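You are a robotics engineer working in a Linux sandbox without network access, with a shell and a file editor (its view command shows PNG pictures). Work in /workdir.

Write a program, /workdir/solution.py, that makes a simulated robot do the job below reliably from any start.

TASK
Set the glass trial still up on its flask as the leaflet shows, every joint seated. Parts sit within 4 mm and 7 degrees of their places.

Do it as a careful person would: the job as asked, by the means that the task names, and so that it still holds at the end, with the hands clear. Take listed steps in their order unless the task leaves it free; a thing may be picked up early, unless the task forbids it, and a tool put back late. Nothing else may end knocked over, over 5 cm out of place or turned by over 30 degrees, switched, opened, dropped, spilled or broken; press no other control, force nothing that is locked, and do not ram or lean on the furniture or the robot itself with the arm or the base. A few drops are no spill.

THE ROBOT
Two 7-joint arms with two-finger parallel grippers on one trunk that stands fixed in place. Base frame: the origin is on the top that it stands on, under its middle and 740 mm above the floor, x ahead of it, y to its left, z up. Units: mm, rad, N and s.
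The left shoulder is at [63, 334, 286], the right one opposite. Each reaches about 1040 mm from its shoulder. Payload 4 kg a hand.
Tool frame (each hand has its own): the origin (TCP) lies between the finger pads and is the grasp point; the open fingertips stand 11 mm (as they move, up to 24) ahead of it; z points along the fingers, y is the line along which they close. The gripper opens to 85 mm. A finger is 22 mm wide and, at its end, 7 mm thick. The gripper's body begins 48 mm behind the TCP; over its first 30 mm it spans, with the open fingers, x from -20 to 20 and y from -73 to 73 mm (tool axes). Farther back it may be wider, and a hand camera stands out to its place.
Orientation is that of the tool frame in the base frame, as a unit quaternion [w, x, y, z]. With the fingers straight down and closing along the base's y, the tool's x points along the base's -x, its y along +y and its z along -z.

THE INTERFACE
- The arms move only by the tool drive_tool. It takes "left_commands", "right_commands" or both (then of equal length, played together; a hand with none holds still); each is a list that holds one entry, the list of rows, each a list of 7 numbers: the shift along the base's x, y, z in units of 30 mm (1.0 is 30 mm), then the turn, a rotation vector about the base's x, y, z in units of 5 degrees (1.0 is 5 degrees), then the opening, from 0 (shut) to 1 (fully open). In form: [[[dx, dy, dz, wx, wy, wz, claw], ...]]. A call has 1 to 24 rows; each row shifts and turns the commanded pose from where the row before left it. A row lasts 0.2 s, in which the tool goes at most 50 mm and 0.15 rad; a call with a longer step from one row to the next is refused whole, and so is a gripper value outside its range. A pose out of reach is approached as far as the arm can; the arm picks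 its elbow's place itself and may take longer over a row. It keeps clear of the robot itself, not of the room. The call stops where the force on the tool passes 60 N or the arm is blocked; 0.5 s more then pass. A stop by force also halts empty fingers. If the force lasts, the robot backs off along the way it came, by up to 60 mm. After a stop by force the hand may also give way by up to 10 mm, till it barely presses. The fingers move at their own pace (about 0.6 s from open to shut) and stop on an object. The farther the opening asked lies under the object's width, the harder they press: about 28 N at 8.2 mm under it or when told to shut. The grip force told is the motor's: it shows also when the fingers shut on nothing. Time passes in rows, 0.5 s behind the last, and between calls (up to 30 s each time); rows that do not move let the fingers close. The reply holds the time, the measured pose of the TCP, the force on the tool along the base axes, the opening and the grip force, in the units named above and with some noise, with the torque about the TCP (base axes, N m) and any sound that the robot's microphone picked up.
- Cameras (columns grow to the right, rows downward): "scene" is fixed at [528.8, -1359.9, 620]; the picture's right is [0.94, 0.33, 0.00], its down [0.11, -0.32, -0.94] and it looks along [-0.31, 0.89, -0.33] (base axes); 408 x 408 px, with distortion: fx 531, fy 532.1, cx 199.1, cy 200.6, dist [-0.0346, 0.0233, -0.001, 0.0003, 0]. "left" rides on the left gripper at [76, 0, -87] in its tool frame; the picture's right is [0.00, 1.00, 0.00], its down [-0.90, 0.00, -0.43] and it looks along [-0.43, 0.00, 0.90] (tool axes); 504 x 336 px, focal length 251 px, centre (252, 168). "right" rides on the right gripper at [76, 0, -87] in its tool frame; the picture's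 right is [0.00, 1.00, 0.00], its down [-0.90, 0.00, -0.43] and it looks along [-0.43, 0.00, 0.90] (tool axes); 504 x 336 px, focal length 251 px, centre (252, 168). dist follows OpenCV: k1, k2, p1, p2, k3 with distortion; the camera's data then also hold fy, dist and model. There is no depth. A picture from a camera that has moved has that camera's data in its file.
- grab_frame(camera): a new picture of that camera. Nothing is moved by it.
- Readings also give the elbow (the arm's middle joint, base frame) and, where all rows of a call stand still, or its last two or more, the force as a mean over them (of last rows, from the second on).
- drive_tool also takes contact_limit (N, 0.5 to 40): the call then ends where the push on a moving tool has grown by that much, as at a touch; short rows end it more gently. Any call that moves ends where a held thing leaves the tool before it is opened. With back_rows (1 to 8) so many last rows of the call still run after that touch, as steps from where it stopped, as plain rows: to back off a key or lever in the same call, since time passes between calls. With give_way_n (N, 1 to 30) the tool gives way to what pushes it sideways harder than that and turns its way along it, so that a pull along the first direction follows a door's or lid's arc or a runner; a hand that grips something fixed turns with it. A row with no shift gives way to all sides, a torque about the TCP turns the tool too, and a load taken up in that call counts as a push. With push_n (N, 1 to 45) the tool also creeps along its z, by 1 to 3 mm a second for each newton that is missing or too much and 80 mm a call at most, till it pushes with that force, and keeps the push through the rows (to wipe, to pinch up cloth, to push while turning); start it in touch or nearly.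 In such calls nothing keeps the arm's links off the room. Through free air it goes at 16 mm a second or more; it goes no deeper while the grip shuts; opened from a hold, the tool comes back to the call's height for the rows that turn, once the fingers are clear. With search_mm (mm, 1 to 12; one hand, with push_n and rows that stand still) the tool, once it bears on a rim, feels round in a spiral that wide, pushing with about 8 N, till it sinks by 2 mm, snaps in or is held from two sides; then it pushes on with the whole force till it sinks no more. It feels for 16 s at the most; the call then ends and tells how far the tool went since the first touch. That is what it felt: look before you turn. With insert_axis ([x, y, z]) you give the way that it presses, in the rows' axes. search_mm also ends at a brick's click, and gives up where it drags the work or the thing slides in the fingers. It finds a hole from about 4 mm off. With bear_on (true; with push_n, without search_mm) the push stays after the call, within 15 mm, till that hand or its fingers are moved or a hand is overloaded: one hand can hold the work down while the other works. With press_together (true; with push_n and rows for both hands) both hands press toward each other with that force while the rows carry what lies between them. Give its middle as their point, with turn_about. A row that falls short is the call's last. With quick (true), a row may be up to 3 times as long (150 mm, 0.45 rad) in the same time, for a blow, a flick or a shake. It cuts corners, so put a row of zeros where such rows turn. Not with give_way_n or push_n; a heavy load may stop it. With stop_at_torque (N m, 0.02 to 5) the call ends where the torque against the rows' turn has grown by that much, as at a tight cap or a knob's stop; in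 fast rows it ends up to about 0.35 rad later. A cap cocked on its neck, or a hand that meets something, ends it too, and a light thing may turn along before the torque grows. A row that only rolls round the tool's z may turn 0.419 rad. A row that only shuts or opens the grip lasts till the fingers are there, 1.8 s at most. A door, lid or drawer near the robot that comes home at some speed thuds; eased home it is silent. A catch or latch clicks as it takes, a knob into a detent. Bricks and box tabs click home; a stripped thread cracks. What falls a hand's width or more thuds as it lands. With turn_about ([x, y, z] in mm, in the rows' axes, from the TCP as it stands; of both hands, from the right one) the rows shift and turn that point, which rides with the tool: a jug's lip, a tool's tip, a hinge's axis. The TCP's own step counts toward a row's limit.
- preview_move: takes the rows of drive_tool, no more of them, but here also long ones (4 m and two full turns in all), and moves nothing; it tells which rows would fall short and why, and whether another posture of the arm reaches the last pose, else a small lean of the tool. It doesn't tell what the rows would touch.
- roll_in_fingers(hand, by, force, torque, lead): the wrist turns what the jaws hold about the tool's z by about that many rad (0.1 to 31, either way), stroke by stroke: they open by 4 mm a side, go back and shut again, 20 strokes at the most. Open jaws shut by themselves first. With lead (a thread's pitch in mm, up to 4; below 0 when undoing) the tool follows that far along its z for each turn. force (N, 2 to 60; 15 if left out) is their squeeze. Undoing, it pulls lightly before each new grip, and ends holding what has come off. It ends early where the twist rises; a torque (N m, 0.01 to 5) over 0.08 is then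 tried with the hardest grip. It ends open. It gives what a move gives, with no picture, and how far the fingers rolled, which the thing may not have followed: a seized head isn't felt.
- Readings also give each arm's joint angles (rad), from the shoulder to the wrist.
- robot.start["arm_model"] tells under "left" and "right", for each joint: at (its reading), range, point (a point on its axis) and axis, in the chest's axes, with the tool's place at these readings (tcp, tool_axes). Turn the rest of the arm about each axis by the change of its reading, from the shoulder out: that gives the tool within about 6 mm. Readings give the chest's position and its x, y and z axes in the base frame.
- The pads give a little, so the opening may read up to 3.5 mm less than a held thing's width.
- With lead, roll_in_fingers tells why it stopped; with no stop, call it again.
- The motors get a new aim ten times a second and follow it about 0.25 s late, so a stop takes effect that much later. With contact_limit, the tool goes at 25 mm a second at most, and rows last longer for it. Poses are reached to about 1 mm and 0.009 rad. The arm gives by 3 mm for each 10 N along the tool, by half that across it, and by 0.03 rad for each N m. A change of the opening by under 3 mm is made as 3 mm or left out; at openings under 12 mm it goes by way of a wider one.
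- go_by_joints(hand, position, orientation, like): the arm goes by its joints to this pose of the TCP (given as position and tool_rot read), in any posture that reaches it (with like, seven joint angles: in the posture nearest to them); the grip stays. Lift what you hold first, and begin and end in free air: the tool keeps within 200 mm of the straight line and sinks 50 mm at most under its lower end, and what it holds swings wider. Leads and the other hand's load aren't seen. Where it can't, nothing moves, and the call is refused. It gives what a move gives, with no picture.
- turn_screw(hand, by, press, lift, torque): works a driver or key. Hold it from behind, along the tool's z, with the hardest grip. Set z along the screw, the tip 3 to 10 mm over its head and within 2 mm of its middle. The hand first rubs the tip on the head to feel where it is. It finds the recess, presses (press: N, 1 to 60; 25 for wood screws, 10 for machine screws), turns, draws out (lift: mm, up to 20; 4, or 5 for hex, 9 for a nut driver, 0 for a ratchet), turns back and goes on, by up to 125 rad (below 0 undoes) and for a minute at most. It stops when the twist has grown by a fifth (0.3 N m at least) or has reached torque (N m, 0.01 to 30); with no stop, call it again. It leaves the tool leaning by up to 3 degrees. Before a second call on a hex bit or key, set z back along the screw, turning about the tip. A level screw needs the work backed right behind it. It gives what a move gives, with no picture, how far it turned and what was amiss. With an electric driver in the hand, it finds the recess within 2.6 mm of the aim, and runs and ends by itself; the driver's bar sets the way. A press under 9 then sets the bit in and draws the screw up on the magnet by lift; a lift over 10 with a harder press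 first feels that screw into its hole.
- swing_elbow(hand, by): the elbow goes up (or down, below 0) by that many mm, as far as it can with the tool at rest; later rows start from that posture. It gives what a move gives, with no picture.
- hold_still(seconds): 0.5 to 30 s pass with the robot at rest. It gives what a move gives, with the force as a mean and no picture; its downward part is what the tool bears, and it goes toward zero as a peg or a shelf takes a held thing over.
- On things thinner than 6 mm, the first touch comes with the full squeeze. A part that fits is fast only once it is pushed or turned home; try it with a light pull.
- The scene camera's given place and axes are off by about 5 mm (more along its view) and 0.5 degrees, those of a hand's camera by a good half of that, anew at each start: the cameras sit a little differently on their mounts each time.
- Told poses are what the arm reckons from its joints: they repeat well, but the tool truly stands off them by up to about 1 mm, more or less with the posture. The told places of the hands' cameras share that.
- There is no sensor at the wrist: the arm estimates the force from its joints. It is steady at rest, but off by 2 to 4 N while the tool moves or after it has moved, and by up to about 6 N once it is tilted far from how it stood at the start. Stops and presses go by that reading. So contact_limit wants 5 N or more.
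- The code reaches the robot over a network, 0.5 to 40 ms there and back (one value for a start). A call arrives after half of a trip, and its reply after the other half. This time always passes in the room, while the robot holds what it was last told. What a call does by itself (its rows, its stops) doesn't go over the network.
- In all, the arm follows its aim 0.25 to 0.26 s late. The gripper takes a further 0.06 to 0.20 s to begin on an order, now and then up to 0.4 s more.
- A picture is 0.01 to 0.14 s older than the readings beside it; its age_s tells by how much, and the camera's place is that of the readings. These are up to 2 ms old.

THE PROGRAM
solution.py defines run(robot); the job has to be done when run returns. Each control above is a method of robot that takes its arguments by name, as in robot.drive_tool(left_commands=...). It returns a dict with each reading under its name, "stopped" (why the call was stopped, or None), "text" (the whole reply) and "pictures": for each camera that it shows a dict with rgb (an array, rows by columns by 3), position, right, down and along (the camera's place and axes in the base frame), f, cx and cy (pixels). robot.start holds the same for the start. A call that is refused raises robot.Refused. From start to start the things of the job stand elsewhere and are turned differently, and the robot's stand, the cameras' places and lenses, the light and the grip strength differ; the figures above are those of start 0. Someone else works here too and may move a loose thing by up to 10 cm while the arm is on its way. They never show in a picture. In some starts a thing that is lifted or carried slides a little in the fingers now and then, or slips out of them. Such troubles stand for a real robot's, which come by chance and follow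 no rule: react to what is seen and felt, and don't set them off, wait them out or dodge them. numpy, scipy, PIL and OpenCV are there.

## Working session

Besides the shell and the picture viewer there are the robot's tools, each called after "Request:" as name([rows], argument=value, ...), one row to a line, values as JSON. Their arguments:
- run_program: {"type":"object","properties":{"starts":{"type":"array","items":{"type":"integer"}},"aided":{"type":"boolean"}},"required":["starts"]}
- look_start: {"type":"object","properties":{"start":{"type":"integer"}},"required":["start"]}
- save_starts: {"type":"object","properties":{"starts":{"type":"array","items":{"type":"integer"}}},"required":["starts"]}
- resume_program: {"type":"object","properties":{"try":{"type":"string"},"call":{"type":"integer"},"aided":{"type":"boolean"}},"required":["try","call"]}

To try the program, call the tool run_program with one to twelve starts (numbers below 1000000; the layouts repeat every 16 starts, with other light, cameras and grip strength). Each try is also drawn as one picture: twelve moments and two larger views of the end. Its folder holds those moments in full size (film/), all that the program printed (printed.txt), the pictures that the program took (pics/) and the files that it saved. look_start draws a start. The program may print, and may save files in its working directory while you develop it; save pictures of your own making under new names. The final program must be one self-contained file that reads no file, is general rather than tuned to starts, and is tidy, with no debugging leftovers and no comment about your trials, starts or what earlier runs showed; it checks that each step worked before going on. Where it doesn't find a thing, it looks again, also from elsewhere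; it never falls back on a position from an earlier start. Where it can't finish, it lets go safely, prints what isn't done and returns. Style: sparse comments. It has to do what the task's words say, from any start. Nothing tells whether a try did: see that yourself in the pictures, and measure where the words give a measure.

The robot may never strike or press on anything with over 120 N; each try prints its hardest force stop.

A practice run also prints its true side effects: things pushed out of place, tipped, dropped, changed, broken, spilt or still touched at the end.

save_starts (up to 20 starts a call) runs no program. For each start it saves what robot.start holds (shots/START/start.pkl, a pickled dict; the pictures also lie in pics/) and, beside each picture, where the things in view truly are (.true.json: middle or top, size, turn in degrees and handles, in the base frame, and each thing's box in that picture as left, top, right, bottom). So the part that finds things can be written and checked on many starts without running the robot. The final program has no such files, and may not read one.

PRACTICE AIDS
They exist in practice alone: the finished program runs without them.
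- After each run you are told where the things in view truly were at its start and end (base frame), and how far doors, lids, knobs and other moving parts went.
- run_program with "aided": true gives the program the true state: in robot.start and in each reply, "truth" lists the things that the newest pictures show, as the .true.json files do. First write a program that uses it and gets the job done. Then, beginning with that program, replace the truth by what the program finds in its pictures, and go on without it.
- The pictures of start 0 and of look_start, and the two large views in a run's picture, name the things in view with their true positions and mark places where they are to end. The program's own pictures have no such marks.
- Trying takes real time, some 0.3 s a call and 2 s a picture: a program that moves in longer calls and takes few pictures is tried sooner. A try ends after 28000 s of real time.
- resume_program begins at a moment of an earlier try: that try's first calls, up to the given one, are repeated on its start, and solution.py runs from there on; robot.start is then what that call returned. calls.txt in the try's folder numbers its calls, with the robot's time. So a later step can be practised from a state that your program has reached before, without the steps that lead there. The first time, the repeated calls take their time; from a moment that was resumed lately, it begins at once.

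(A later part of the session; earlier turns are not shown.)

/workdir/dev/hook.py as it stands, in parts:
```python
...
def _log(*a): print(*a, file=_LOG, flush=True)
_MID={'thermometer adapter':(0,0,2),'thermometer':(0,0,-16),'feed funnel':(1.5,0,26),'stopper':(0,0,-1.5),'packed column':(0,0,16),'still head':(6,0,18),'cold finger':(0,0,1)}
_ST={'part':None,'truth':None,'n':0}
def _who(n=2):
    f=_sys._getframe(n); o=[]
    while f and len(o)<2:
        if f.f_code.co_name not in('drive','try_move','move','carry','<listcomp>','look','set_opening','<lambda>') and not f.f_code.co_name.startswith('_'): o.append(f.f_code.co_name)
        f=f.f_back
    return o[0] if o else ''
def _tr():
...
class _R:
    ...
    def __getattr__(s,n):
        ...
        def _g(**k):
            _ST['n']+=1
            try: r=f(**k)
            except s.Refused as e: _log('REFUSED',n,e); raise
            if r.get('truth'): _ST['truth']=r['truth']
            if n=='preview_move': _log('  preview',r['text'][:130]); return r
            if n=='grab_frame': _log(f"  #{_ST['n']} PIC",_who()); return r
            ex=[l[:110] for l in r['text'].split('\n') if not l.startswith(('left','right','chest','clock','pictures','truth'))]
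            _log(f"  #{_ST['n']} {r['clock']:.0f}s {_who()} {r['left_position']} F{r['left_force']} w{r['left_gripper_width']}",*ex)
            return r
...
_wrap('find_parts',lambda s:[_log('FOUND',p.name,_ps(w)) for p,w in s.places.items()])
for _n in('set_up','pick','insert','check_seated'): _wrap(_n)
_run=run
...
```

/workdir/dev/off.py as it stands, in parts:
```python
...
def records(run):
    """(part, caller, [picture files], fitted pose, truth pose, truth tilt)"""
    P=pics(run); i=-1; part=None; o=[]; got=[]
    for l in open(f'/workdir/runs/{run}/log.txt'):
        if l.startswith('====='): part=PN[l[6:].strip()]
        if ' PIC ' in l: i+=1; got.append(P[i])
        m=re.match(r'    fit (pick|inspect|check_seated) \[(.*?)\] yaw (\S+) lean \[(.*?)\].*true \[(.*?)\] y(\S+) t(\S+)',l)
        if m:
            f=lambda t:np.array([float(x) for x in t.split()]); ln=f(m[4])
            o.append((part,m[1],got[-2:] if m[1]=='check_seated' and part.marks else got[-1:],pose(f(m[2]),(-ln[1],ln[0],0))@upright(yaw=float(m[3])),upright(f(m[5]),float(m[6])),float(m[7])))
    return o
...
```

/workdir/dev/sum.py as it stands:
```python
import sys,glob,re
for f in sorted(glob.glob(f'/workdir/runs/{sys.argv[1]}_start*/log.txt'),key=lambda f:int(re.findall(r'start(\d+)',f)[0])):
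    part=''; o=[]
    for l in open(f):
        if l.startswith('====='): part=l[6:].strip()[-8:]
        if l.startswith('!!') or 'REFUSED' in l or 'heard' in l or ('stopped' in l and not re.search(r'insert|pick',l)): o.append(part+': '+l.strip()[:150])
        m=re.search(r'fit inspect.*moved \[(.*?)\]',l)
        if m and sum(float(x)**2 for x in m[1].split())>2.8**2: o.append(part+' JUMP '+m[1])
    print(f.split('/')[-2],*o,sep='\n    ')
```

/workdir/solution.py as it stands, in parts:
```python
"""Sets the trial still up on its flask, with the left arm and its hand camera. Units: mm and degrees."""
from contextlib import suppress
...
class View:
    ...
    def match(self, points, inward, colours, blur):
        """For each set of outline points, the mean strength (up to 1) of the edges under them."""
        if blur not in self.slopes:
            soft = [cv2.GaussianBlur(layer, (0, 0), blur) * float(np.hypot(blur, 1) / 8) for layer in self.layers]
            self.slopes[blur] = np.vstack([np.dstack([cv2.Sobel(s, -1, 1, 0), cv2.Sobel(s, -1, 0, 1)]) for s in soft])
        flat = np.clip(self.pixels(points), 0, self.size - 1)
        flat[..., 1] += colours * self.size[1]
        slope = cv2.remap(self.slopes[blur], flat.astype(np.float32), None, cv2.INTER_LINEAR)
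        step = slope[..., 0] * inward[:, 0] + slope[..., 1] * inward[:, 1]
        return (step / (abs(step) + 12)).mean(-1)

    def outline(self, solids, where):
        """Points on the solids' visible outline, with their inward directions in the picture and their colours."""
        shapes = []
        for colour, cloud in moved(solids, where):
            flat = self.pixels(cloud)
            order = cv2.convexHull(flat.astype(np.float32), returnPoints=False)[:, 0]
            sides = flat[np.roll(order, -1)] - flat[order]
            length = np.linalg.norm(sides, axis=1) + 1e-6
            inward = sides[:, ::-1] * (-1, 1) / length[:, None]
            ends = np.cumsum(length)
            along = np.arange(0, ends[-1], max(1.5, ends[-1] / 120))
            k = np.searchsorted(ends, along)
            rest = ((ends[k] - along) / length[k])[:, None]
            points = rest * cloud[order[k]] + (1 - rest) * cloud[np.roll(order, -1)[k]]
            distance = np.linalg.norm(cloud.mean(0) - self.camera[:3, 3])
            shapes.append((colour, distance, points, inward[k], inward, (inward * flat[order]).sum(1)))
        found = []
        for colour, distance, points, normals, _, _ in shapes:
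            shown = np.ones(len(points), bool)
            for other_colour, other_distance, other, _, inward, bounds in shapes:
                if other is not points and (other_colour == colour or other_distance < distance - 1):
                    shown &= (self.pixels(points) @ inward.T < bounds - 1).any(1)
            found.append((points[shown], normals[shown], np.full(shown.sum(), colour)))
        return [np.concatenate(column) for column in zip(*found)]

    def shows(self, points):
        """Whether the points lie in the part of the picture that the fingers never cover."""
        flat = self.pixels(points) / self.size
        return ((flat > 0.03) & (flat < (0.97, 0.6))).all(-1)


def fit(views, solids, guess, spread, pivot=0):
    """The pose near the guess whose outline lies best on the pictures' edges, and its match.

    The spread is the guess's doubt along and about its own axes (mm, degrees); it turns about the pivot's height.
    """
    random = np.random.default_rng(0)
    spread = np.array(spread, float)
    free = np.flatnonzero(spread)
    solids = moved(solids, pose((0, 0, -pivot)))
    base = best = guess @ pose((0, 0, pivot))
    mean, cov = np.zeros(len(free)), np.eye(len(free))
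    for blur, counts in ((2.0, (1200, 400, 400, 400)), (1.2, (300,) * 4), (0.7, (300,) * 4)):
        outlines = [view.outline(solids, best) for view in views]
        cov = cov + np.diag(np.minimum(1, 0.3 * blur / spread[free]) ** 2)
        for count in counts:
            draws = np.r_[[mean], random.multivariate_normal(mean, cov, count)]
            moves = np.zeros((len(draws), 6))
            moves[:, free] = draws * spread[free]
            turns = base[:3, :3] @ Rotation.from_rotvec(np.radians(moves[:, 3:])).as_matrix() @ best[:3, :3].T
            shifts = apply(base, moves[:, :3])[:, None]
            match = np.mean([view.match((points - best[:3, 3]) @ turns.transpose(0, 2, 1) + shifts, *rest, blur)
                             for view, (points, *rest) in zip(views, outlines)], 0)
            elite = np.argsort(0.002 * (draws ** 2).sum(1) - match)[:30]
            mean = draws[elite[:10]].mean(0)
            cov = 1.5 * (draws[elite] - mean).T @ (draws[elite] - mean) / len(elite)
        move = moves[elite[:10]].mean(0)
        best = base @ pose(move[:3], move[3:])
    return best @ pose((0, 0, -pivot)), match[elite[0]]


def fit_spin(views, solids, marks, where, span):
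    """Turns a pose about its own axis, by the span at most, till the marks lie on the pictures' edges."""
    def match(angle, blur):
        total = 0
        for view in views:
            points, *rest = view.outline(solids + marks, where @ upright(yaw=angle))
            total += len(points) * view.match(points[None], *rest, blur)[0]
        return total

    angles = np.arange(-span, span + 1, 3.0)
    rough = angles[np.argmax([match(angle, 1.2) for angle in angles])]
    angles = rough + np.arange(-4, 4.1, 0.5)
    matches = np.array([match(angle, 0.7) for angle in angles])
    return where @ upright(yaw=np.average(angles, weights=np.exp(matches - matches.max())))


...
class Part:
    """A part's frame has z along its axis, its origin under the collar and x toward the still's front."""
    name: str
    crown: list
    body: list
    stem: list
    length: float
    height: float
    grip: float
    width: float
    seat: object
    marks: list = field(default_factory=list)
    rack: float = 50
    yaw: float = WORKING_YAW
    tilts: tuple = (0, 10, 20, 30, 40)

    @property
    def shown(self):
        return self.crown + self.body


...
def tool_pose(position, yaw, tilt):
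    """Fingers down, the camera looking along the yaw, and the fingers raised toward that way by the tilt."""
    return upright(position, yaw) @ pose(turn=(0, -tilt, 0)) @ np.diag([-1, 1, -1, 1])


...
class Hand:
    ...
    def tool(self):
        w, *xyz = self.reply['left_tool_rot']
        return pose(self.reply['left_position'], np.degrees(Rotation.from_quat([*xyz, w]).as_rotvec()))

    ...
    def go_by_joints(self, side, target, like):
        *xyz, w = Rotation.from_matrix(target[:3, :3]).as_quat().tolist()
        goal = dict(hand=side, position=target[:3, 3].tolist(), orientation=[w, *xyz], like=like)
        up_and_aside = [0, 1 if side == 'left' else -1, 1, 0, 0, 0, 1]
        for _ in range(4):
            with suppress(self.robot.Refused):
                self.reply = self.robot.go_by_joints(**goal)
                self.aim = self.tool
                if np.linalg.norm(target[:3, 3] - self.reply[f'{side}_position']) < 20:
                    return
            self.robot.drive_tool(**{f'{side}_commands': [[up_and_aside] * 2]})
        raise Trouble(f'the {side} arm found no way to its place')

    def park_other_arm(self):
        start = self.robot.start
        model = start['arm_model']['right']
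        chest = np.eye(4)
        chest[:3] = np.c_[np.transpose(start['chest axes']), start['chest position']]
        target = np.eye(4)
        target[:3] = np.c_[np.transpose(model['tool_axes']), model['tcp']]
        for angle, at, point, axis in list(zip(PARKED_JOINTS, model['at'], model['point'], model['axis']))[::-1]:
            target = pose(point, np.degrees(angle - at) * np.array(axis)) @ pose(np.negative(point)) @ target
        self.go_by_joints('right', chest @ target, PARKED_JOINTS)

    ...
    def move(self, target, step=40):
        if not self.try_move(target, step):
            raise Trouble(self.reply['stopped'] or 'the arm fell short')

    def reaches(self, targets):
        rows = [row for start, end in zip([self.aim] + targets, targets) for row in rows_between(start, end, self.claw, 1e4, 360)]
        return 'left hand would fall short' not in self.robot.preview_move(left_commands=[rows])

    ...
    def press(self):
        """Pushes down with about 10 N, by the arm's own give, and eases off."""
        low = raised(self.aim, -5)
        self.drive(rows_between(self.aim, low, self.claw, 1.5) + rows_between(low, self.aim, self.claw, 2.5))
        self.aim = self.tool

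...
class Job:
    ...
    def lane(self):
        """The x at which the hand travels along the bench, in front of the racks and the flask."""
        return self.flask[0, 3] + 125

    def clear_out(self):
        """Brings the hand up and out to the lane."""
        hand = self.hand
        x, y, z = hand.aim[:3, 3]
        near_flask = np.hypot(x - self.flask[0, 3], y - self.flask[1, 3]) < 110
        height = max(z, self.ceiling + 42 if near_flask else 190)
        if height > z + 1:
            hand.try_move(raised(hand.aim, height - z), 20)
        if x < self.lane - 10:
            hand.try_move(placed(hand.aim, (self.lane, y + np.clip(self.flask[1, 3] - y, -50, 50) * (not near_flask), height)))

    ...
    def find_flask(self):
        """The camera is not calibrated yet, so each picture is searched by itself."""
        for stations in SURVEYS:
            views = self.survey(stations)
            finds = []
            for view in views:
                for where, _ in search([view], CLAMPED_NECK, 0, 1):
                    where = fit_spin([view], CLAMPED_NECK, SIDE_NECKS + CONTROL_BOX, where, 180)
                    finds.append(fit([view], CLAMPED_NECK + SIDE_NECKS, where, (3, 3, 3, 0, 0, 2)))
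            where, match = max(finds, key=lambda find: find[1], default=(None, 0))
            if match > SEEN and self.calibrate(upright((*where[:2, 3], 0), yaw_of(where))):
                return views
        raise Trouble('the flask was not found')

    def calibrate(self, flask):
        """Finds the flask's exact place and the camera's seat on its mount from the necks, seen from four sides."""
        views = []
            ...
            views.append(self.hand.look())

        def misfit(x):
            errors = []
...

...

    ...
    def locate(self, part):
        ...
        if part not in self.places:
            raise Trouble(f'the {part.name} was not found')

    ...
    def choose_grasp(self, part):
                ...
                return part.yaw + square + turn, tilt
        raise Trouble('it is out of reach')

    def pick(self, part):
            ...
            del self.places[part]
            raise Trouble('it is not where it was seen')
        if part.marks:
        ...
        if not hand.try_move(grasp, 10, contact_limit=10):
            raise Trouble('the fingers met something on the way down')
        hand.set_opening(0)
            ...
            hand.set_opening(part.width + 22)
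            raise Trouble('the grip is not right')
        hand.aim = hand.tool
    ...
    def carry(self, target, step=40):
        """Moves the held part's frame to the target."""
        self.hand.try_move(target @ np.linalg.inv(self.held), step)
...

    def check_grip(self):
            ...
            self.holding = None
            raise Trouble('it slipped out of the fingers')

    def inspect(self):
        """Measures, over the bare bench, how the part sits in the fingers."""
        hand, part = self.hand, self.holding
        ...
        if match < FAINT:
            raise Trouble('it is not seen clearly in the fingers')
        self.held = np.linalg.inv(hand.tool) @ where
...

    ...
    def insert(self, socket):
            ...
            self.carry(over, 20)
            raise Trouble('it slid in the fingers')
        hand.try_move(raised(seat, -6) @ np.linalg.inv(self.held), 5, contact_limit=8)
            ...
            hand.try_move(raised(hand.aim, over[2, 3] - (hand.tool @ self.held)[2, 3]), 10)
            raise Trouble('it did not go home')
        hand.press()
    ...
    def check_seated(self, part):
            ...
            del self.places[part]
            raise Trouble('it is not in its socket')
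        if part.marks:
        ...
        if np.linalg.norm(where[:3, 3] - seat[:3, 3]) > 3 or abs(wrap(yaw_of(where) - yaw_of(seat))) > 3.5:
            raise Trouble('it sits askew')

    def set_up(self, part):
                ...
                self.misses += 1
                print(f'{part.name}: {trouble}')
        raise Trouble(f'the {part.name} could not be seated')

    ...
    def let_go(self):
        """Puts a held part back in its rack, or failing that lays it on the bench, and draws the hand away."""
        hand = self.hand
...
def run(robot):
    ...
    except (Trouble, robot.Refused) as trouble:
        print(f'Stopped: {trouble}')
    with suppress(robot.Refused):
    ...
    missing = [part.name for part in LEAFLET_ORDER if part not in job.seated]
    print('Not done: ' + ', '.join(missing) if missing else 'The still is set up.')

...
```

View /workdir/pics/m1.png

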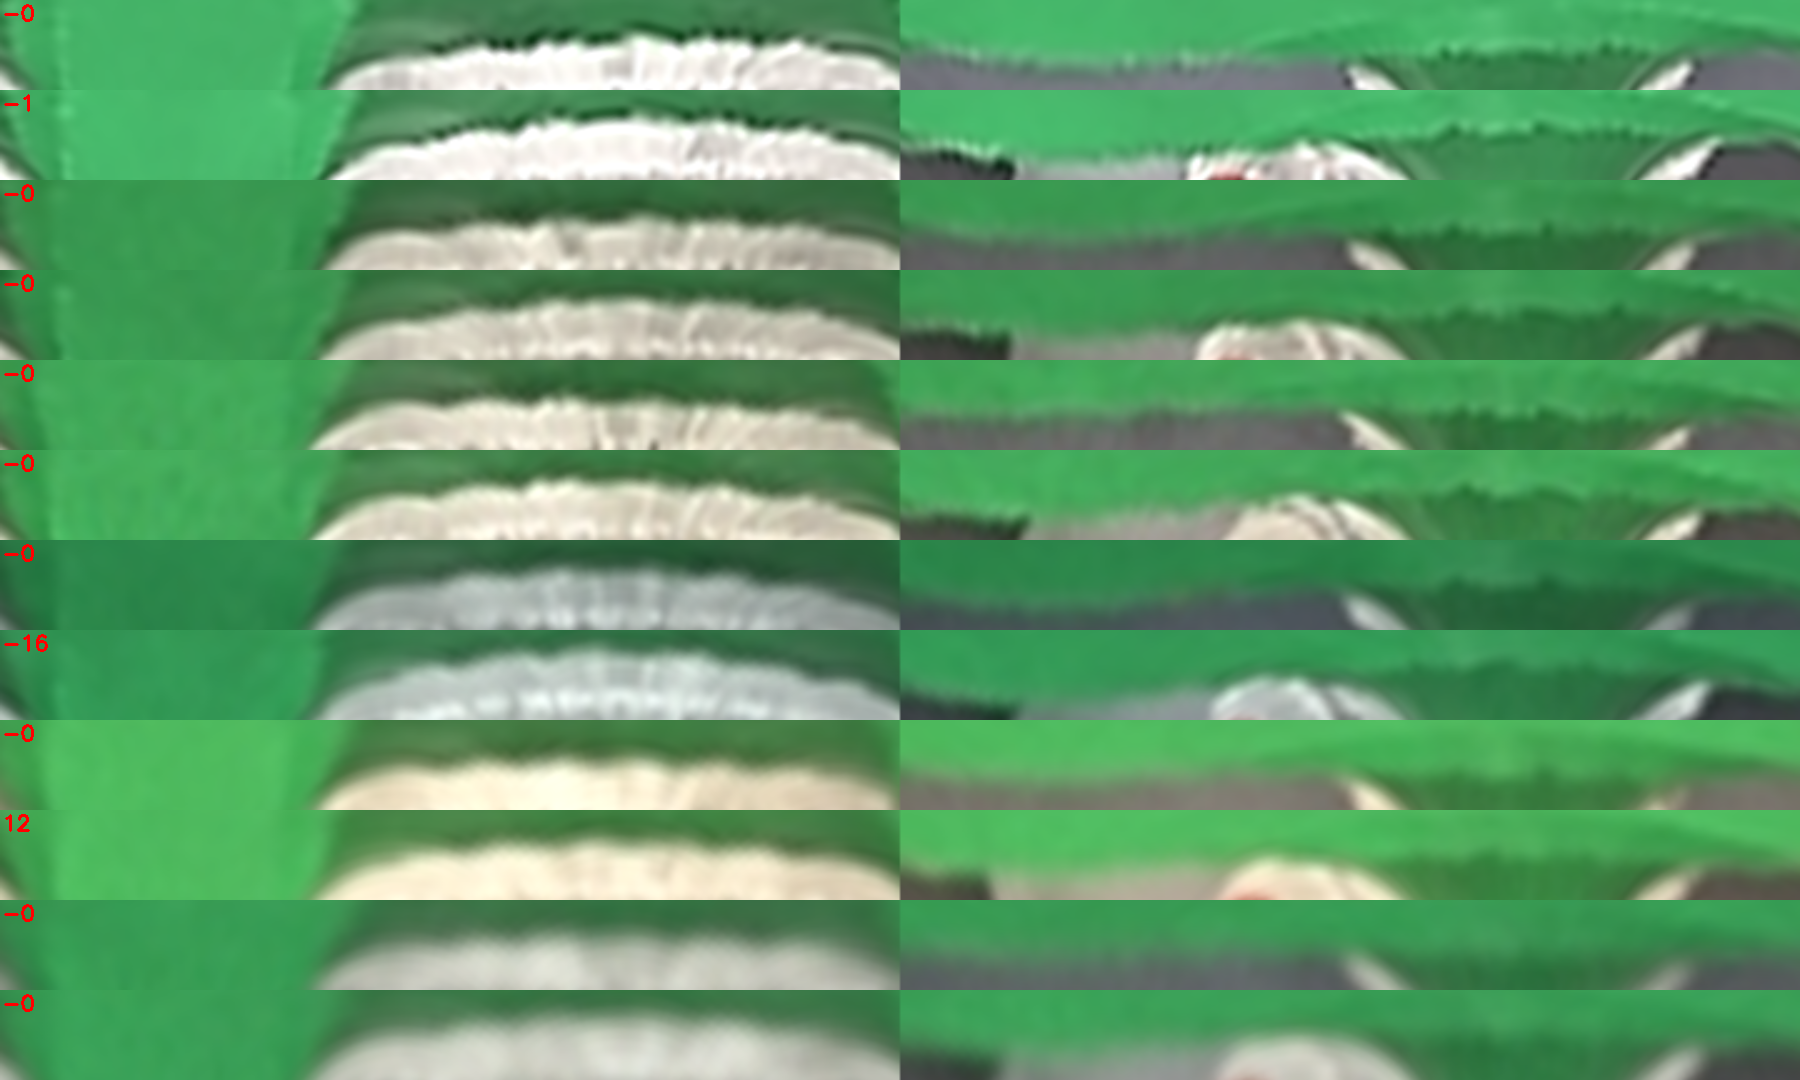

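```bash
cd /workdir; cp dev/core.py dev/core_v2.py; cat > dev/core.py <<'E'
"""Sets the trial still up on its flask, with the left arm and its hand camera. Units: mm and degrees."""
from contextlib import suppress
from dataclasses import dataclass, field
from itertools import product

import cv2
import numpy as np
from scipy.optimize import least_squares
from scipy.spatial.transform import Rotation


class Trouble(Exception):
    pass


# Poses

def pose(position=(0, 0, 0), turn=(0, 0, 0)):
    """A 4 x 4 pose from a position and a rotation vector."""
    matrix = np.eye(4)
    matrix[:3, :3] = Rotation.from_rotvec(np.radians(turn)).as_matrix()
    matrix[:3, 3] = position
    return matrix


def upright(position=(0, 0, 0), yaw=0):
    return pose(position, (0, 0, yaw))


def tool_pose(position, yaw, tilt):
    """Fingers down, the camera looking along the yaw, and the fingers raised toward that way by the tilt."""
    return upright(position, yaw) @ pose(turn=(0, -tilt, 0)) @ np.diag([-1, 1, -1, 1])


def raised(matrix, by):
    return pose((0, 0, by)) @ matrix


def placed(matrix, position):
    return pose(position - matrix[:3, 3]) @ matrix


def apply(matrix, points):
    return np.asarray(points) @ matrix[:3, :3].T + matrix[:3, 3]


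def distance(one, other, axes=3):
    return np.linalg.norm(one[:axes, 3] - other[:axes, 3])


def turn_of(matrix):
    return np.degrees(Rotation.from_matrix(matrix[:3, :3]).as_rotvec())


def yaw_of(matrix):
    return np.degrees(np.arctan2(-matrix[0, 1], matrix[1, 1]))


def wrap(angle, period=360):
    return (angle + period / 2) % period - period / 2


# The glassware, as convex solids: each a colour and a cloud of points

WHITE, BLACK, RED, GREEN, BLUE, YELLOW, LIGHT_BLUE = range(7)
WORKING_YAW = -112.5


def rod(colour, start, start_radius, end, end_radius):
    across = np.linalg.svd(np.subtract(end, start)[None])[2][1:]
    angle = np.linspace(0, 2 * np.pi, 48, endpoint=False)
    circle = np.c_[np.cos(angle), np.sin(angle)] @ across
    return colour, np.r_[start + start_radius * circle, end + end_radius * circle]


def band(colour, low, low_radius, high, high_radius=None):
    return rod(colour, (0, 0, low), low_radius, (0, 0, high), high_radius or low_radius)


def block(colour, xs, ys, zs):
    return colour, np.array(list(product(xs, ys, zs)), float)


def rim(top):
    return [band(WHITE, top - 0.8, 13.1, top), band(BLACK, top - 0.01, 9.6, top)]


def moved(solids, matrix):
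    return [(colour, apply(matrix, cloud)) for colour, cloud in solids]


@dataclass(eq=False)
class Part:
    """A part's frame has z along its axis, its origin under the collar and x toward the still's front."""
    name: str
    seat: object  # a neck of the flask, or the part that takes it
    crown: list
    height: float
    grip: float
    width: float
    body: list = field(default_factory=lambda: COLLAR)
    stem: list = field(default_factory=lambda: CONE)
    length: float = 24
    marks: list = field(default_factory=list)  # what shows which way it faces
    rack: float = 50
    yaw: float = WORKING_YAW
    tilts: tuple = (0, 10, 20, 30, 40)

    @property
    def shown(self):
        return self.crown + self.body


LEFT_NECK, CENTRE_NECK, RIGHT_NECK = NECKS = (0, -40, 136), (0, 0, 140), (0, 40, 136)
CLAMPED_NECK = rim(140) + [band(RED, 118.5, 15, 125)]
SIDE_NECKS = moved(rim(0), pose(LEFT_NECK)) + moved(rim(0), pose(RIGHT_NECK))
CONTROL_BOX = [block(WHITE, (60, 89), (-43, 43), (1, 42))]
CONE = [band(WHITE, -24, 7.7, 0, 9.4)]
COLLAR = [band(WHITE, 0, 13.5, 4)]
BARB = [rod(BLUE, (0, 6, 30), 3.3, (0, 7.7, 37.6), 3.3), rod(BLUE, (0, 7.7, 37.6), 4.1, (0, 9.8, 45.4), 3.2),
        rod(LIGHT_BLUE, (0, 9.8, 45.4), 3.1, (0, 9.83, 45.5), 3.1)]
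TICK_PITCH, TICK_END = 1.82, 20

ADAPTER = Part('thermometer adapter', LEFT_NECK, [band(RED, 14, 11, 28)], height=28, grip=26, width=21)
THERMOMETER = Part('thermometer', ADAPTER, [band(YELLOW, 12, 3, 61), band(BLACK, 0, 6.5, 12)],
                   height=62, grip=36, width=6, body=[], stem=[band(YELLOW, -82, 3, 0), band(RED, -93, 3, -82)],
                   length=94, rack=97, tilts=(36, 30, 44))
FUNNEL = Part('feed funnel', RIGHT_NECK, rim(76), height=76, grip=65, width=24,
              marks=[block(BLUE, (10.4, 17.7), (-2, 2), (6.7, 23))], tilts=(25, 35, 15))
STOPPER = Part('stopper', FUNNEL, [band(GREEN, 6, 10, 21)], height=21, grip=24, width=21, tilts=(15, 25, 5, 35))
COLUMN = Part('packed column', CENTRE_NECK, rim(56), height=56, grip=48, width=24)
HEAD = Part('still head', COLUMN, rim(60), height=60, grip=55, width=24,
            body=[band(YELLOW, 13, 16, 16, 18.3)], stem=COLLAR + CONE,
            marks=[rod(BLACK, (17.6, 0, 27.8), 3.7, (29.7, 0, 32.6), 3.7)], yaw=WORKING_YAW - 45, tilts=(20, 30, 40))
COLD_FINGER = Part('cold finger', HEAD, [band(BLUE, 19.7, 12, 30.3)], height=46, grip=29, width=24,
                   stem=CONE + [band(WHITE, -43, 4.5, -24)], length=44, marks=BARB + moved(BARB, upright(yaw=180)))
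LEAFLET_ORDER = [ADAPTER, THERMOMETER, FUNNEL, STOPPER, COLUMN, HEAD, COLD_FINGER]


# Seeing

SEEN, FAINT = 0.36, 0.27


class View:
    def __init__(self, picture, mount):
        r, g, b = np.asarray(picture['rgb'], np.float32).transpose(2, 0, 1)
        tints = [r - g - abs(g - b), g - np.maximum(r, b), b - np.maximum(r, g), np.minimum(r, g) - b]
        self.layers = [(r + g + b) / 3, -(r + g + b) / 3, *np.maximum(tints, 0), np.clip(4 * tints[2] - 20, 0, b)]
        self.size = np.array(r.shape[::-1])
        self.told = np.eye(4)
        self.told[:3] = np.array([picture[k] for k in ('right', 'down', 'along', 'position')]).T
        self.focal, self.centre = picture['f'], np.array([picture['cx'], picture['cy']])
        self.camera = self.told @ mount
        self.slopes = {}

    def pixels(self, points):
        local = (points - self.camera[:3, 3]) @ self.camera[:3, :3]
        return self.focal * local[..., :2] / np.maximum(local[..., 2:], 1) + self.centre

    def shows(self, points):
        """Whether the points lie in the part of the picture that the fingers never cover."""
        flat = self.pixels(points) / self.size
        return ((flat > 0.03) & (flat < (0.97, 0.6))).all()

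    def outline(self, solids, where):
        """Points on the solids' visible outline, with their inward directions in the picture and their colours."""
        shapes = []
        for colour, cloud in moved(solids, where):
            flat = self.pixels(cloud)
            order = cv2.convexHull(flat.astype(np.float32), returnPoints=False)[:, 0]
            sides = flat[np.roll(order, -1)] - flat[order]
            length = np.linalg.norm(sides, axis=1) + 1e-6
            inward = sides[:, ::-1] * (-1, 1) / length[:, None]
            ends = np.cumsum(length)
            along = np.arange(0, ends[-1], max(1.5, ends[-1] / 120))
            k = np.searchsorted(ends, along)
            rest = ((ends[k] - along) / length[k])[:, None]
            points = rest * cloud[order[k]] + (1 - rest) * cloud[np.roll(order, -1)[k]]
            depth = np.linalg.norm(cloud.mean(0) - self.camera[:3, 3])
            shapes.append((colour, depth, points, inward[k], inward, (inward * flat[order]).sum(1)))
        found = []
        for colour, depth, points, normals, _, _ in shapes:
            shown = np.ones(len(points), bool)
            for other_colour, other_depth, other, _, inward, bounds in shapes:
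                if other is not points and (other_colour == colour or other_depth < depth - 1):
                    shown &= (self.pixels(points) @ inward.T < bounds - 1).any(1)
            found.append((points[shown], normals[shown], np.full(shown.sum(), colour)))
        return [np.concatenate(column) for column in zip(*found)]

    def match(self, points, inward, colours, blur):
        """For each set of outline points, the mean strength (up to 1) of the edges under them."""
        if blur not in self.slopes:
            soft = [cv2.GaussianBlur(layer, (0, 0), blur) * float(np.hypot(blur, 1) / 8) for layer in self.layers]
            self.slopes[blur] = np.vstack([np.dstack([cv2.Sobel(s, -1, 1, 0), cv2.Sobel(s, -1, 0, 1)]) for s in soft])
        flat = np.clip(self.pixels(points), 0, self.size - 1)
        flat[..., 1] += colours * self.size[1]
        slope = cv2.remap(self.slopes[blur], flat.astype(np.float32), None, cv2.INTER_LINEAR)
        step = slope[..., 0] * inward[:, 0] + slope[..., 1] * inward[:, 1]
        return (step / (abs(step) + 12)).mean(-1)


def fit(views, solids, guess, spread, pivot=0):
    """The pose near the guess whose outline lies best on the pictures' edges, and its match.

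    The spread is the guess's doubt along and about its own axes; it turns about the pivot's height.
    """
    random = np.random.default_rng(0)
    spread = np.array(spread, float)
    free = np.flatnonzero(spread)
    solids = moved(solids, pose((0, 0, -pivot)))
    base = best = guess @ pose((0, 0, pivot))
    mean, cov = np.zeros(len(free)), np.eye(len(free))
    for blur, counts in ((2.0, (1200, 400, 400, 400)), (1.2, (300,) * 4), (0.7, (300,) * 4)):
        outlines = [view.outline(solids, best) for view in views]
        cov = cov + np.diag(np.minimum(1, 0.3 * blur / spread[free]) ** 2)
        for count in counts:
            draws = np.r_[[mean], random.multivariate_normal(mean, cov, count)]
            moves = np.zeros((len(draws), 6))
            moves[:, free] = draws * spread[free]
            turns = base[:3, :3] @ Rotation.from_rotvec(np.radians(moves[:, 3:])).as_matrix() @ best[:3, :3].T
            shifts = apply(base, moves[:, :3])[:, None]
            match = np.mean([view.match((points - best[:3, 3]) @ turns.transpose(0, 2, 1) + shifts, *rest, blur)
                             for view, (points, *rest) in zip(views, outlines)], 0)
            elite = np.argsort(0.002 * (draws ** 2).sum(1) - match)[:30]
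            mean = draws[elite[:10]].mean(0)
            cov = 1.5 * (draws[elite] - mean).T @ (draws[elite] - mean) / len(elite)
        move = moves[elite[:10]].mean(0)
        best = base @ pose(move[:3], move[3:])
    return best @ pose((0, 0, -pivot)), match[elite[0]]


def fit_spin(views, solids, marks, where, span):
    """Turns a pose about its own axis, by the span at most, till the marks lie on the pictures' edges."""
    def match(angle, blur):
        total = 0
        for view in views:
            points, *rest = view.outline(solids + marks, where @ upright(yaw=angle))
            total += len(points) * view.match(points[None], *rest, blur)[0]
        return total

    angles = np.arange(-span, span + 1, 3.0)
    rough = angles[np.argmax([match(angle, 1.2) for angle in angles])]
    angles = rough + np.arange(-4, 4.1, 0.5)
    matches = np.array([match(angle, 0.7) for angle in angles])
    return where @ upright(yaw=np.average(angles, weights=np.exp(matches - matches.max())))


def scale_spin(view, seat):
    """How far the thermometer is turned in its seat, from where round the stem its short ticks end."""
    where, _ = fit([view], THERMOMETER.crown, seat, (0, 2, 2, 1, 0, 0), THERMOMETER.grip)
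    spins, heights = np.arange(-45, 46), np.arange(18, 54, 0.2)
    angle, height = np.meshgrid(np.radians(spins + TICK_END), heights)
    flat = view.pixels(apply(where, np.dstack([3 * np.cos(angle), 3 * np.sin(angle), height])))
    shade = cv2.remap(view.layers[WHITE], flat.astype(np.float32), None, cv2.INTER_CUBIC)
    ripple = abs(np.exp(2j * np.pi * heights / TICK_PITCH) @ (shade / shade.mean(0) - 1))
    return spins[8 + np.argmax(ripple[:-16] - ripple[16:])]


def search(views, solids, height, count=3):
    """The likeliest places on the bench of upright solids whose origin is at this height, each with its match."""
    tile = np.array(list(product(range(-24, 24, 3), range(-24, 24, 3), [0])), float)
    span = np.array([(0, 0, 0), (0, 0, max(cloud[:, 2].max() for _, cloud in solids))])
    peaks = []
    for middle in np.array(list(product(range(24, 360, 48), range(-720, 480, 48), [height])), float):
        scores = []
        for view in views:
            if view.shows(middle + span):
                points, *rest = view.outline(solids, pose(middle))
                scores.append(view.match(points[::2] + tile[:, None], *(r[::2] for r in rest), 1.2))
        if scores:
            score = np.sum(scores, 0) / (len(scores) + 0.3)
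            peaks.append((score.max(), middle + tile[score.argmax()]))
    found = []
    for _, place in sorted(peaks, key=lambda peak: -peak[0])[:count]:
        seeing = [view for view in views if view.shows(place + span)] or views
        found.append(fit(seeing, solids, pose(place), (2, 2, 0, 0, 0, 0)))
    return found


# Moving

PARKED_JOINTS = [0, -0.45, 1.3, 1.75, 0.45, 1.55, -1.0]
WORKING_JOINTS = [0.8, 0.15, 0, 1.7, 0, 1.3, -0.8]


def rows_between(start, end, claw, step=40, turn_step=7.5):
    shift, turn = end[:3, 3] - start[:3, 3], turn_of(end @ np.linalg.inv(start))
    count = int(np.ceil(max(np.linalg.norm(shift) / step, np.linalg.norm(turn) / turn_step, 1)))
    return [[float(value) for value in (*(shift / count / 30), *(turn / count / 5), claw)]] * count


class Hand:
    def __init__(self, robot):
        self.robot, self.reply = robot, robot.start
        self.aim, self.claw = self.tool, 1.0
        self.mount = np.eye(4)

    @property
    def tool(self):
        w, *xyz = self.reply['left_tool_rot']
        return pose(self.reply['left_position'], np.degrees(Rotation.from_quat([*xyz, w]).as_rotvec()))

    @property
    def width(self):
        return self.reply['left_gripper_width']

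    def go_by_joints(self, side, target, like):
        *xyz, w = Rotation.from_matrix(target[:3, :3]).as_quat().tolist()
        goal = dict(hand=side, position=target[:3, 3].tolist(), orientation=[w, *xyz], like=like)
        up_and_aside = [0, 1 if side == 'left' else -1, 1, 0, 0, 0, 1]
        for _ in range(4):
            with suppress(self.robot.Refused):
                self.reply = self.robot.go_by_joints(**goal)
                self.aim = self.tool
                if np.linalg.norm(target[:3, 3] - self.reply[f'{side}_position']) < 20:
                    return
            self.robot.drive_tool(**{f'{side}_commands': [[up_and_aside] * 2]})
        raise Trouble(f'the {side} arm found no way to its place')

    def park_other_arm(self):
        start = self.robot.start
        model = start['arm_model']['right']
        chest, target = np.eye(4), np.eye(4)
        chest[:3] = np.c_[np.transpose(start['chest axes']), start['chest position']]
        target[:3] = np.c_[np.transpose(model['tool_axes']), model['tcp']]
        for angle, at, point, axis in list(zip(PARKED_JOINTS, model['at'], model['point'], model['axis']))[::-1]:
            target = pose(point, np.degrees(angle - at) * np.array(axis)) @ pose(np.negative(point)) @ target
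        self.go_by_joints('right', chest @ target, PARKED_JOINTS)

    def drive(self, rows, **limits):
        for first in range(0, len(rows), 24):
            self.reply = self.robot.drive_tool(left_commands=[rows[first:first + 24]], **limits)
            if self.reply['stopped']:
                break

    def try_move(self, target, step=40, **limits):
        self.drive(rows_between(self.aim, target, self.claw, step), **limits)
        miss = np.linalg.inv(target) @ self.tool
        arrived = not self.reply['stopped'] and distance(target, self.tool) < 4 and np.linalg.norm(turn_of(miss)) < 3
        # Half of a small miss is taken as drift of the commanded pose, the rest as noise.
        self.aim = target @ pose(miss[:3, 3] / 2, turn_of(miss) / 2) if arrived else self.tool
        return arrived

    def move(self, target, step=40):
        if not self.try_move(target, step):
            raise Trouble(self.reply['stopped'] or 'the arm fell short')

    def reaches(self, targets):
        legs = zip([self.aim] + targets, targets)
        rows = [row for start, end in legs for row in rows_between(start, end, self.claw, 1e4, 360)]
        return 'left hand would fall short' not in self.robot.preview_move(left_commands=[rows])

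    def set_opening(self, width):
        self.claw = width / 85
        self.drive(rows_between(self.aim, self.aim, self.claw))
        self.aim = self.tool

    def press(self):
        """Pushes down with about 10 N, by the arm's own give, and eases off."""
        low = raised(self.aim, -5)
        self.drive(rows_between(self.aim, low, self.claw, 1.5) + rows_between(low, self.aim, self.claw, 2.5))
        self.aim = self.tool

    def look(self):
        return View(self.robot.grab_frame(camera='left')['pictures']['left'], self.mount)

    def look_from(self, position, yaw, tilt):
        self.try_move(tool_pose(position, yaw, tilt))
        return self.look()


# The job

SURVEYS = [[((250, 110, 290), -180, 18), ((250, -90, 290), -180, 18),
            ((250, -260, 260), -160, 25), ((270, -380, 230), -135, 40)],
           [((300, -330, 240), -150, 30), ((300, -160, 270), -180, 25),
            ((300, 20, 270), -180, 25), ((280, 220, 290), -180, 15)]]


class Job:
    def __init__(self, robot):
        self.hand = Hand(robot)
        self.flask = None
        self.places = {}
        self.seated = set()
        self.holding = None
        self.hole = None
        self.held = None  # the held part's frame in the tool's, less its spin
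        self.spin = 0
        self.misses = 0

    def seat_of(self, part):
        if isinstance(part.seat, Part):
            return upright(self.places[part.seat][:3, 3] + (0, 0, part.seat.height), yaw_of(self.flask))
        return self.flask @ pose(part.seat)

    def on_flask(self, where):
        return distance(where, self.flask, 2) < 60

    @property
    def ceiling(self):
        tops = [where[2, 3] + part.height for part, where in self.places.items() if self.on_flask(where)]
        return max(tops, default=CENTRE_NECK[2])

    @property
    def lane(self):
        """The x at which the hand travels along the bench, in front of the racks and the flask."""
        return self.flask[0, 3] + 125

    def clear_out(self):
        """Brings the hand up and out to the lane."""
        hand = self.hand
        x, y, z = hand.aim[:3, 3]
        near_flask = distance(hand.aim, self.flask, 2) < 110
        height = max(z, self.ceiling + 42 if near_flask else 190)
        if height > z + 1:
            hand.try_move(raised(hand.aim, height - z), 20)
        if x < self.lane - 10:
            aside = 0 if near_flask else np.clip(self.flask[1, 3] - y, -50, 50)
            hand.try_move(placed(hand.aim, (self.lane, y + aside, height)))

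    def survey(self, stations):
        self.hand.claw = 1.0
        return [self.hand.look_from(*station) for station in stations]

    def find_flask(self):
        """The camera is not calibrated yet, so each picture is searched by itself."""
        for stations in SURVEYS:
            views = self.survey(stations)
            finds = []
            for view in views:
                for where, _ in search([view], CLAMPED_NECK, 0, 1):
                    where = fit_spin([view], CLAMPED_NECK, SIDE_NECKS + CONTROL_BOX, where, 180)
                    finds.append(fit([view], CLAMPED_NECK + SIDE_NECKS, where, (3, 3, 3, 0, 0, 2)))
            where, match = max(finds, key=lambda find: find[1], default=(None, 0))
            if match > SEEN and self.calibrate(upright((*where[:2, 3], 0), yaw_of(where))):
                return views
        raise Trouble('the flask was not found')

    def calibrate(self, flask):
        """Finds the flask's exact place and the camera's seat on its mount from the necks, seen from four sides."""
        views = [self.hand.look_from(apply(flask, CENTRE_NECK) + (0, 0, height), yaw, tilt) for height, yaw, tilt
                 in ((55, WORKING_YAW, 25), (65, WORKING_YAW, 0), (55, -180, 20), (65, -230, 0))]

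        def misfit(x):
            errors = []
            for view in views:
                view.camera = view.told @ pose(x[:3], x[3:6])
            for view, neck, pixel in sightings:
                errors.extend(view.pixels(apply(flask @ upright(x[6:9], x[9]), neck)) - pixel)
            return np.r_[errors, x / (3, 3, 6, 0.3, 0.3, 0.3, 20, 20, 0.5, 20)]

        for doubt in ((7, 7, 5, 0, 0, 3), (4, 4, 2, 0, 0, 2)):
            sightings = []
            for view in views:
                rough, _ = fit([view], CLAMPED_NECK + SIDE_NECKS, flask, doubt)
                for neck in NECKS:
                    where, match = fit([view], rim(0), rough @ pose(neck), (1.5, 1.5, 0, 0, 0, 0))
                    if match > SEEN:
                        sightings.append((view, neck, view.pixels(where[:3, 3])))
            x = least_squares(misfit, np.zeros(10), loss='cauchy').x
            agreeing = (abs(misfit(x)[:-10]).reshape(-1, 2).max(1) < 1.5).sum()
            flask = upright((*apply(flask, x[6:9])[:2], 0), yaw_of(flask) + x[9])
        self.hand.mount, self.flask = pose(x[:3], x[3:6]), flask
        return agreeing >= 8

    def find_parts(self, views):
        for view in views:
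            view.camera = view.told @ self.hand.mount
        finds = [(match, part, where) for part in LEAFLET_ORDER if part not in self.places
                 for where, match in search(views, part.shown, part.rack)]
        for match, part, where in sorted(finds, key=lambda find: -find[0]):
            taken = any(distance(where, other, 2) < 25 for other in self.places.values())
            if match > SEEN and part not in self.places and not taken and not self.on_flask(where):
                where = where @ upright(yaw=yaw_of(self.flask))
                if part.marks:
                    near = [view for view in views if view.shows(where[:3, 3])]
                    where = fit_spin(near, part.shown, part.marks, where, 90 if part is COLD_FINGER else 180)
                self.places[part] = where

    def locate(self, part):
        for stations in SURVEYS:
            if part not in self.places:
                self.clear_out()
                self.find_parts(self.survey(stations))
        if part not in self.places:
            raise Trouble(f'the {part.name} was not found')

    def grasp_pose(self, part, yaw, tilt):
        where = self.places[part]
        return tool_pose(apply(where, (0, 0, part.grip)), yaw_of(where) + yaw, tilt) @ pose((0, 0, -8))

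    def choose_grasp(self, part):
        """The sockets have eight flats, so the yaw changes by eighths of a turn."""
        square = 45 * round(wrap(yaw_of(self.flask) - yaw_of(self.places[part])) / 45)
        for margin, turn, tilt in product((8, 0), (0, -45, 45, -90), part.tilts):
            grasp = self.grasp_pose(part, part.yaw + square + turn, tilt)
            around = [pose(np.multiply(margin, way)) @ grasp for way in ((-1, -1, 0), (-1, 1, 0), (0, 0, -1))]
            if self.hand.reaches([placed(grasp, self.hand.aim[:3, 3]), raised(grasp, part.length + 36), *around]):
                return part.yaw + square + turn, tilt
        raise Trouble('it is out of reach')

    def grasp(self, part):
        hand = self.hand
        self.clear_out()
        x, y, _ = self.places[part][:3, 3]
        height = self.ceiling + 42 if self.on_flask(self.places[part]) else 200
        hand.claw = (part.width + 22) / 85
        hand.try_move(tool_pose((self.lane, max(y, self.flask[1, 3] - 140), height), WORKING_YAW, 0))
        choice = self.choose_grasp(part)
        above = raised(self.grasp_pose(part, *choice), 50)
        if above[2, 3] < height - 10:
            hand.try_move(placed(above, (x + 20, y + np.clip(hand.aim[1, 3] - y, -40, 40), height)))
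        hand.move(above)
        view = hand.look()
        where, match = fit([view], part.shown, self.places[part], (3, 3, 0, 0, 0, 0))
        if match < SEEN:
            del self.places[part]
            raise Trouble('it is not where it was seen')
        if part.marks:
            where = fit_spin([view], part.shown, part.marks, where, 9)
        self.places[part] = where
        target = self.grasp_pose(part, *choice)
        hand.move(raised(target, 30))
        if not hand.try_move(target, 10, contact_limit=10):
            raise Trouble('the fingers met something on the way down')
        hand.set_opening(0)
        if abs(hand.width - part.width) > 3:
            hand.set_opening(part.width + 22)
            raise Trouble('the grip is not right')
        self.holding, self.misses = part, 0
        self.spin = wrap(yaw_of(where) - yaw_of(hand.tool))
        self.held = np.linalg.inv(hand.tool) @ where @ upright(yaw=-self.spin)
        self.held[1, 3] = 0
        if not self.on_flask(where):
            self.hole = where
        del self.places[part]

    def release(self, socket):
        hand, part = self.hand, self.holding
        hand.press()
        hand.set_opening(part.width + 10)
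        self.holding = None
        self.places[part] = socket
        hand.try_move(raised(hand.aim, 45), 15)

    def carry(self, target, step=40, **limits):
        """Moves the held part's frame to the target."""
        self.hand.try_move(target @ np.linalg.inv(self.held), step, **limits)
        if self.hand.width < self.holding.width - 3.5:
            self.holding = None
            raise Trouble('it slipped out of the fingers')

    def inspect(self):
        """Measures, over the bare bench, how the part sits in the fingers."""
        hand, part = self.hand, self.holding
        self.clear_out()
        spot = self.lane + 30 + 20 * (self.misses % 3), self.flask[1, 3] - 50, part.length + 115
        self.carry(upright(spot, WORKING_YAW))
        view = hand.look()
        solids = part.shown + part.stem
        marks = moved(part.marks, upright(yaw=self.spin))
        where, match = fit([view], solids + marks, hand.tool @ self.held, (3, 0.8, 3, 1, 3, 0), part.grip)
        if match < FAINT:
            raise Trouble('it is not seen clearly in the fingers')
        self.held = np.linalg.inv(hand.tool) @ where
        if part.marks:
            turned = fit_spin([view], solids, part.marks, where @ upright(yaw=self.spin), 30)
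            self.spin = wrap(yaw_of(turned) - yaw_of(where))
            off_flat = wrap(self.spin + WORKING_YAW, 45)
            if part is not COLD_FINGER and abs(off_flat) < 5:
                self.spin -= off_flat
        return self.crown_in_hand(view)

    def crown_in_hand(self, view):
        where, _ = fit([view], self.holding.crown, self.hand.tool @ self.held, (0, 1, 3, 0, 0, 0))
        return np.linalg.inv(self.hand.tool) @ where

    def insert(self, socket):
        hand, part = self.hand, self.holding
        crown = self.inspect()
        on_flask = self.on_flask(socket)
        seat = socket @ upright(yaw=WORKING_YAW if on_flask and not part.marks else -self.spin)
        over = raised(seat, part.length + 14 + (self.ceiling - seat[2, 3] if on_flask else 40))
        self.carry(placed(over, (self.lane + 20, *over[1:3, 3])))
        self.carry(over)
        self.carry(raised(seat, part.length + 6), 20)
        if distance(self.crown_in_hand(hand.look()), crown) > 1.3:
            self.carry(over, 20)
            raise Trouble('it slid in the fingers')
        self.carry(raised(seat, -6), 5, contact_limit=8)
        height = (hand.tool @ self.held)[2, 3]
        if abs(height - seat[2, 3]) > 3:
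            hand.try_move(raised(hand.aim, over[2, 3] - height), 10)
            raise Trouble('it did not go home')
        self.release(socket)

    def check_seated(self, part):
        hand, seat = self.hand, self.seat_of(part)
        views = [hand.look()]
        where, match = fit(views, part.crown, seat, (2, 2, 0, 0, 0, 0))
        if part.marks or match < SEEN:
            hand.try_move(raised(hand.aim, max(self.ceiling + 42 - hand.aim[2, 3], 0)))
            views.append(hand.look_from((*apply(seat, (30, 0, 0))[:2], hand.aim[2, 3]), yaw_of(seat) - 180, 25))
            where, match = fit(views, part.crown, seat, (2, 2, 0, 0, 0, 0))
        if match < FAINT:
            del self.places[part]
            raise Trouble('it is not in its socket')
        if part.marks:
            where = fit_spin(views, part.shown, part.marks, where, 30)
        self.places[part] = where
        if distance(where, seat) > 3 or abs(wrap(yaw_of(where) - yaw_of(seat))) > 3.5:
            raise Trouble('it sits askew')

    def set_up(self, part):
        for _ in range(10):
            if not self.holding:
                self.locate(part)
            try:
                if self.holding and self.misses % 4 == 3:
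                    self.insert(self.hole)  # back to the rack, for a fresh grip
                if not self.holding:
                    self.grasp(part)
                    self.hand.move(raised(self.hand.aim, part.length + 12), 10)
                self.insert(self.seat_of(part))
                self.check_seated(part)
                self.seated.add(part)
                return
            except Trouble as trouble:
                self.misses += 1
                print(f'{part.name}: {trouble}')
        raise Trouble(f'the {part.name} could not be seated')

    def turn_scale_to_front(self):
        """Twists the thermometer where it stands, since drawing it out could lift the adapter."""
        hand, seat = self.hand, self.places[THERMOMETER]
        for _ in range(4):
            spin = scale_spin(hand.look_from(apply(seat, (-20, 0, 80)), yaw_of(seat) - 180, 40), seat)
            if abs(spin) <= 4:
                return
            print(f'thermometer: its scale is turned by {spin} degrees')
            self.places[THERMOMETER] = seat @ upright(yaw=spin)
            with suppress(Trouble):
                self.grasp(THERMOMETER)
                self.carry(hand.tool @ self.held @ upright(yaw=-spin))
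                self.release(seat)
            self.places[THERMOMETER] = seat
            self.clear_out()
        self.seated.discard(THERMOMETER)

    def check_whole(self):
        """Looks from the front whether the top of each stack stands where seated joints put it."""
        self.clear_out()
        facing = yaw_of(self.flask) - 180
        views = self.survey([(apply(self.flask, (120, 40 * side, 280)), facing + 15 * side, 40) for side in (-1, 1)])
        for part in THERMOMETER, STOPPER, COLD_FINGER:
            seat = self.seat_of(part)
            where, match = fit(views, part.crown + part.marks, seat, (1, 2, 2, 0, 0, 0))
            if match < FAINT or distance(where, seat) > 4:
                self.seated.discard(part)

    def let_go(self):
        """Puts a held part back in its rack, or failing that lays it on the bench, and draws the hand away."""
        hand = self.hand
        if self.holding:
            with suppress(Trouble):
                self.insert(self.hole)
        if self.holding:
            self.clear_out()
            leaning = tool_pose((self.lane + 30, self.flask[1, 3] + 150, hand.aim[2, 3]), WORKING_YAW, -45)
            hand.try_move(leaning)
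            hand.try_move(placed(leaning, (*leaning[:2, 3], 30)), 10, contact_limit=8)
            hand.set_opening(50)
        if self.flask is not None:
            self.clear_out()


def run(robot):
    job = Job(robot)
    try:
        job.hand.park_other_arm()
        job.hand.go_by_joints('left', tool_pose(*SURVEYS[0][0]), WORKING_JOINTS)
        job.find_parts(job.find_flask())
        for part in LEAFLET_ORDER:
            job.set_up(part)
            if part is THERMOMETER:
                job.turn_scale_to_front()
        job.check_whole()
    except (Trouble, robot.Refused) as trouble:
        print(f'Stopped: {trouble}')
    with suppress(robot.Refused):
        job.let_go()
    missing = [part.name for part in LEAFLET_ORDER if part not in job.seated]
    print('Not done: ' + ', '.join(missing) if missing else 'The still is set up.')
E
awk 'length>120{print FILENAME": "FNR": "length}' dev/core.py; wc dev/core.py
sed -i "s/for _n in('set_up','pick','insert','check_seated')/for _n in('set_up','grasp','insert','check_seated')/; s/'look','set_opening'/'look','look_from','set_opening'/" dev/hook.py
cat >> dev/hook.py <<'E'
_scale=scale_spin
def scale_spin(*a):
    r=_scale(*a); _log('    scale',r,_tr()); return r
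E
sed -i 's/fit (pick|inspect/fit (pick|grasp|inspect/' dev/off.py; sed -i "s/insert|pick/insert|pick|grasp/" dev/sum.py
cat > dev/e9.py <<'E'

_ins=Job.insert; _cs=Job.check_seated; _k=[0]
def _insert(s,socket):
    x=int(s.hand.robot.start['left_position'][0]*10); g=np.random.default_rng(x)
    if s.holding is THERMOMETER:
        socket=socket@upright(yaw=g.uniform(7,24)*g.choice([-1,1]))
    _ins(s,socket)
def _check(s,part):
    _cs(s,part)
    if part is THERMOMETER and int(s.hand.robot.start['left_position'][0]*10)%3==0 and not _k[0]:
        _k[0]=1; raise Trouble('INJECTED askew')
Job.insert=_insert; Job.check_seated=_check
E
cat dev/core.py dev/hook.py dev/e9.py > solution.py; python3 -m py_compile solution.py; python3 -m pyflakes dev/core.py 2>&1 | head
```

```text
  695  3610 31755 dev/core.py
python3.13: No module named pyflakes
```

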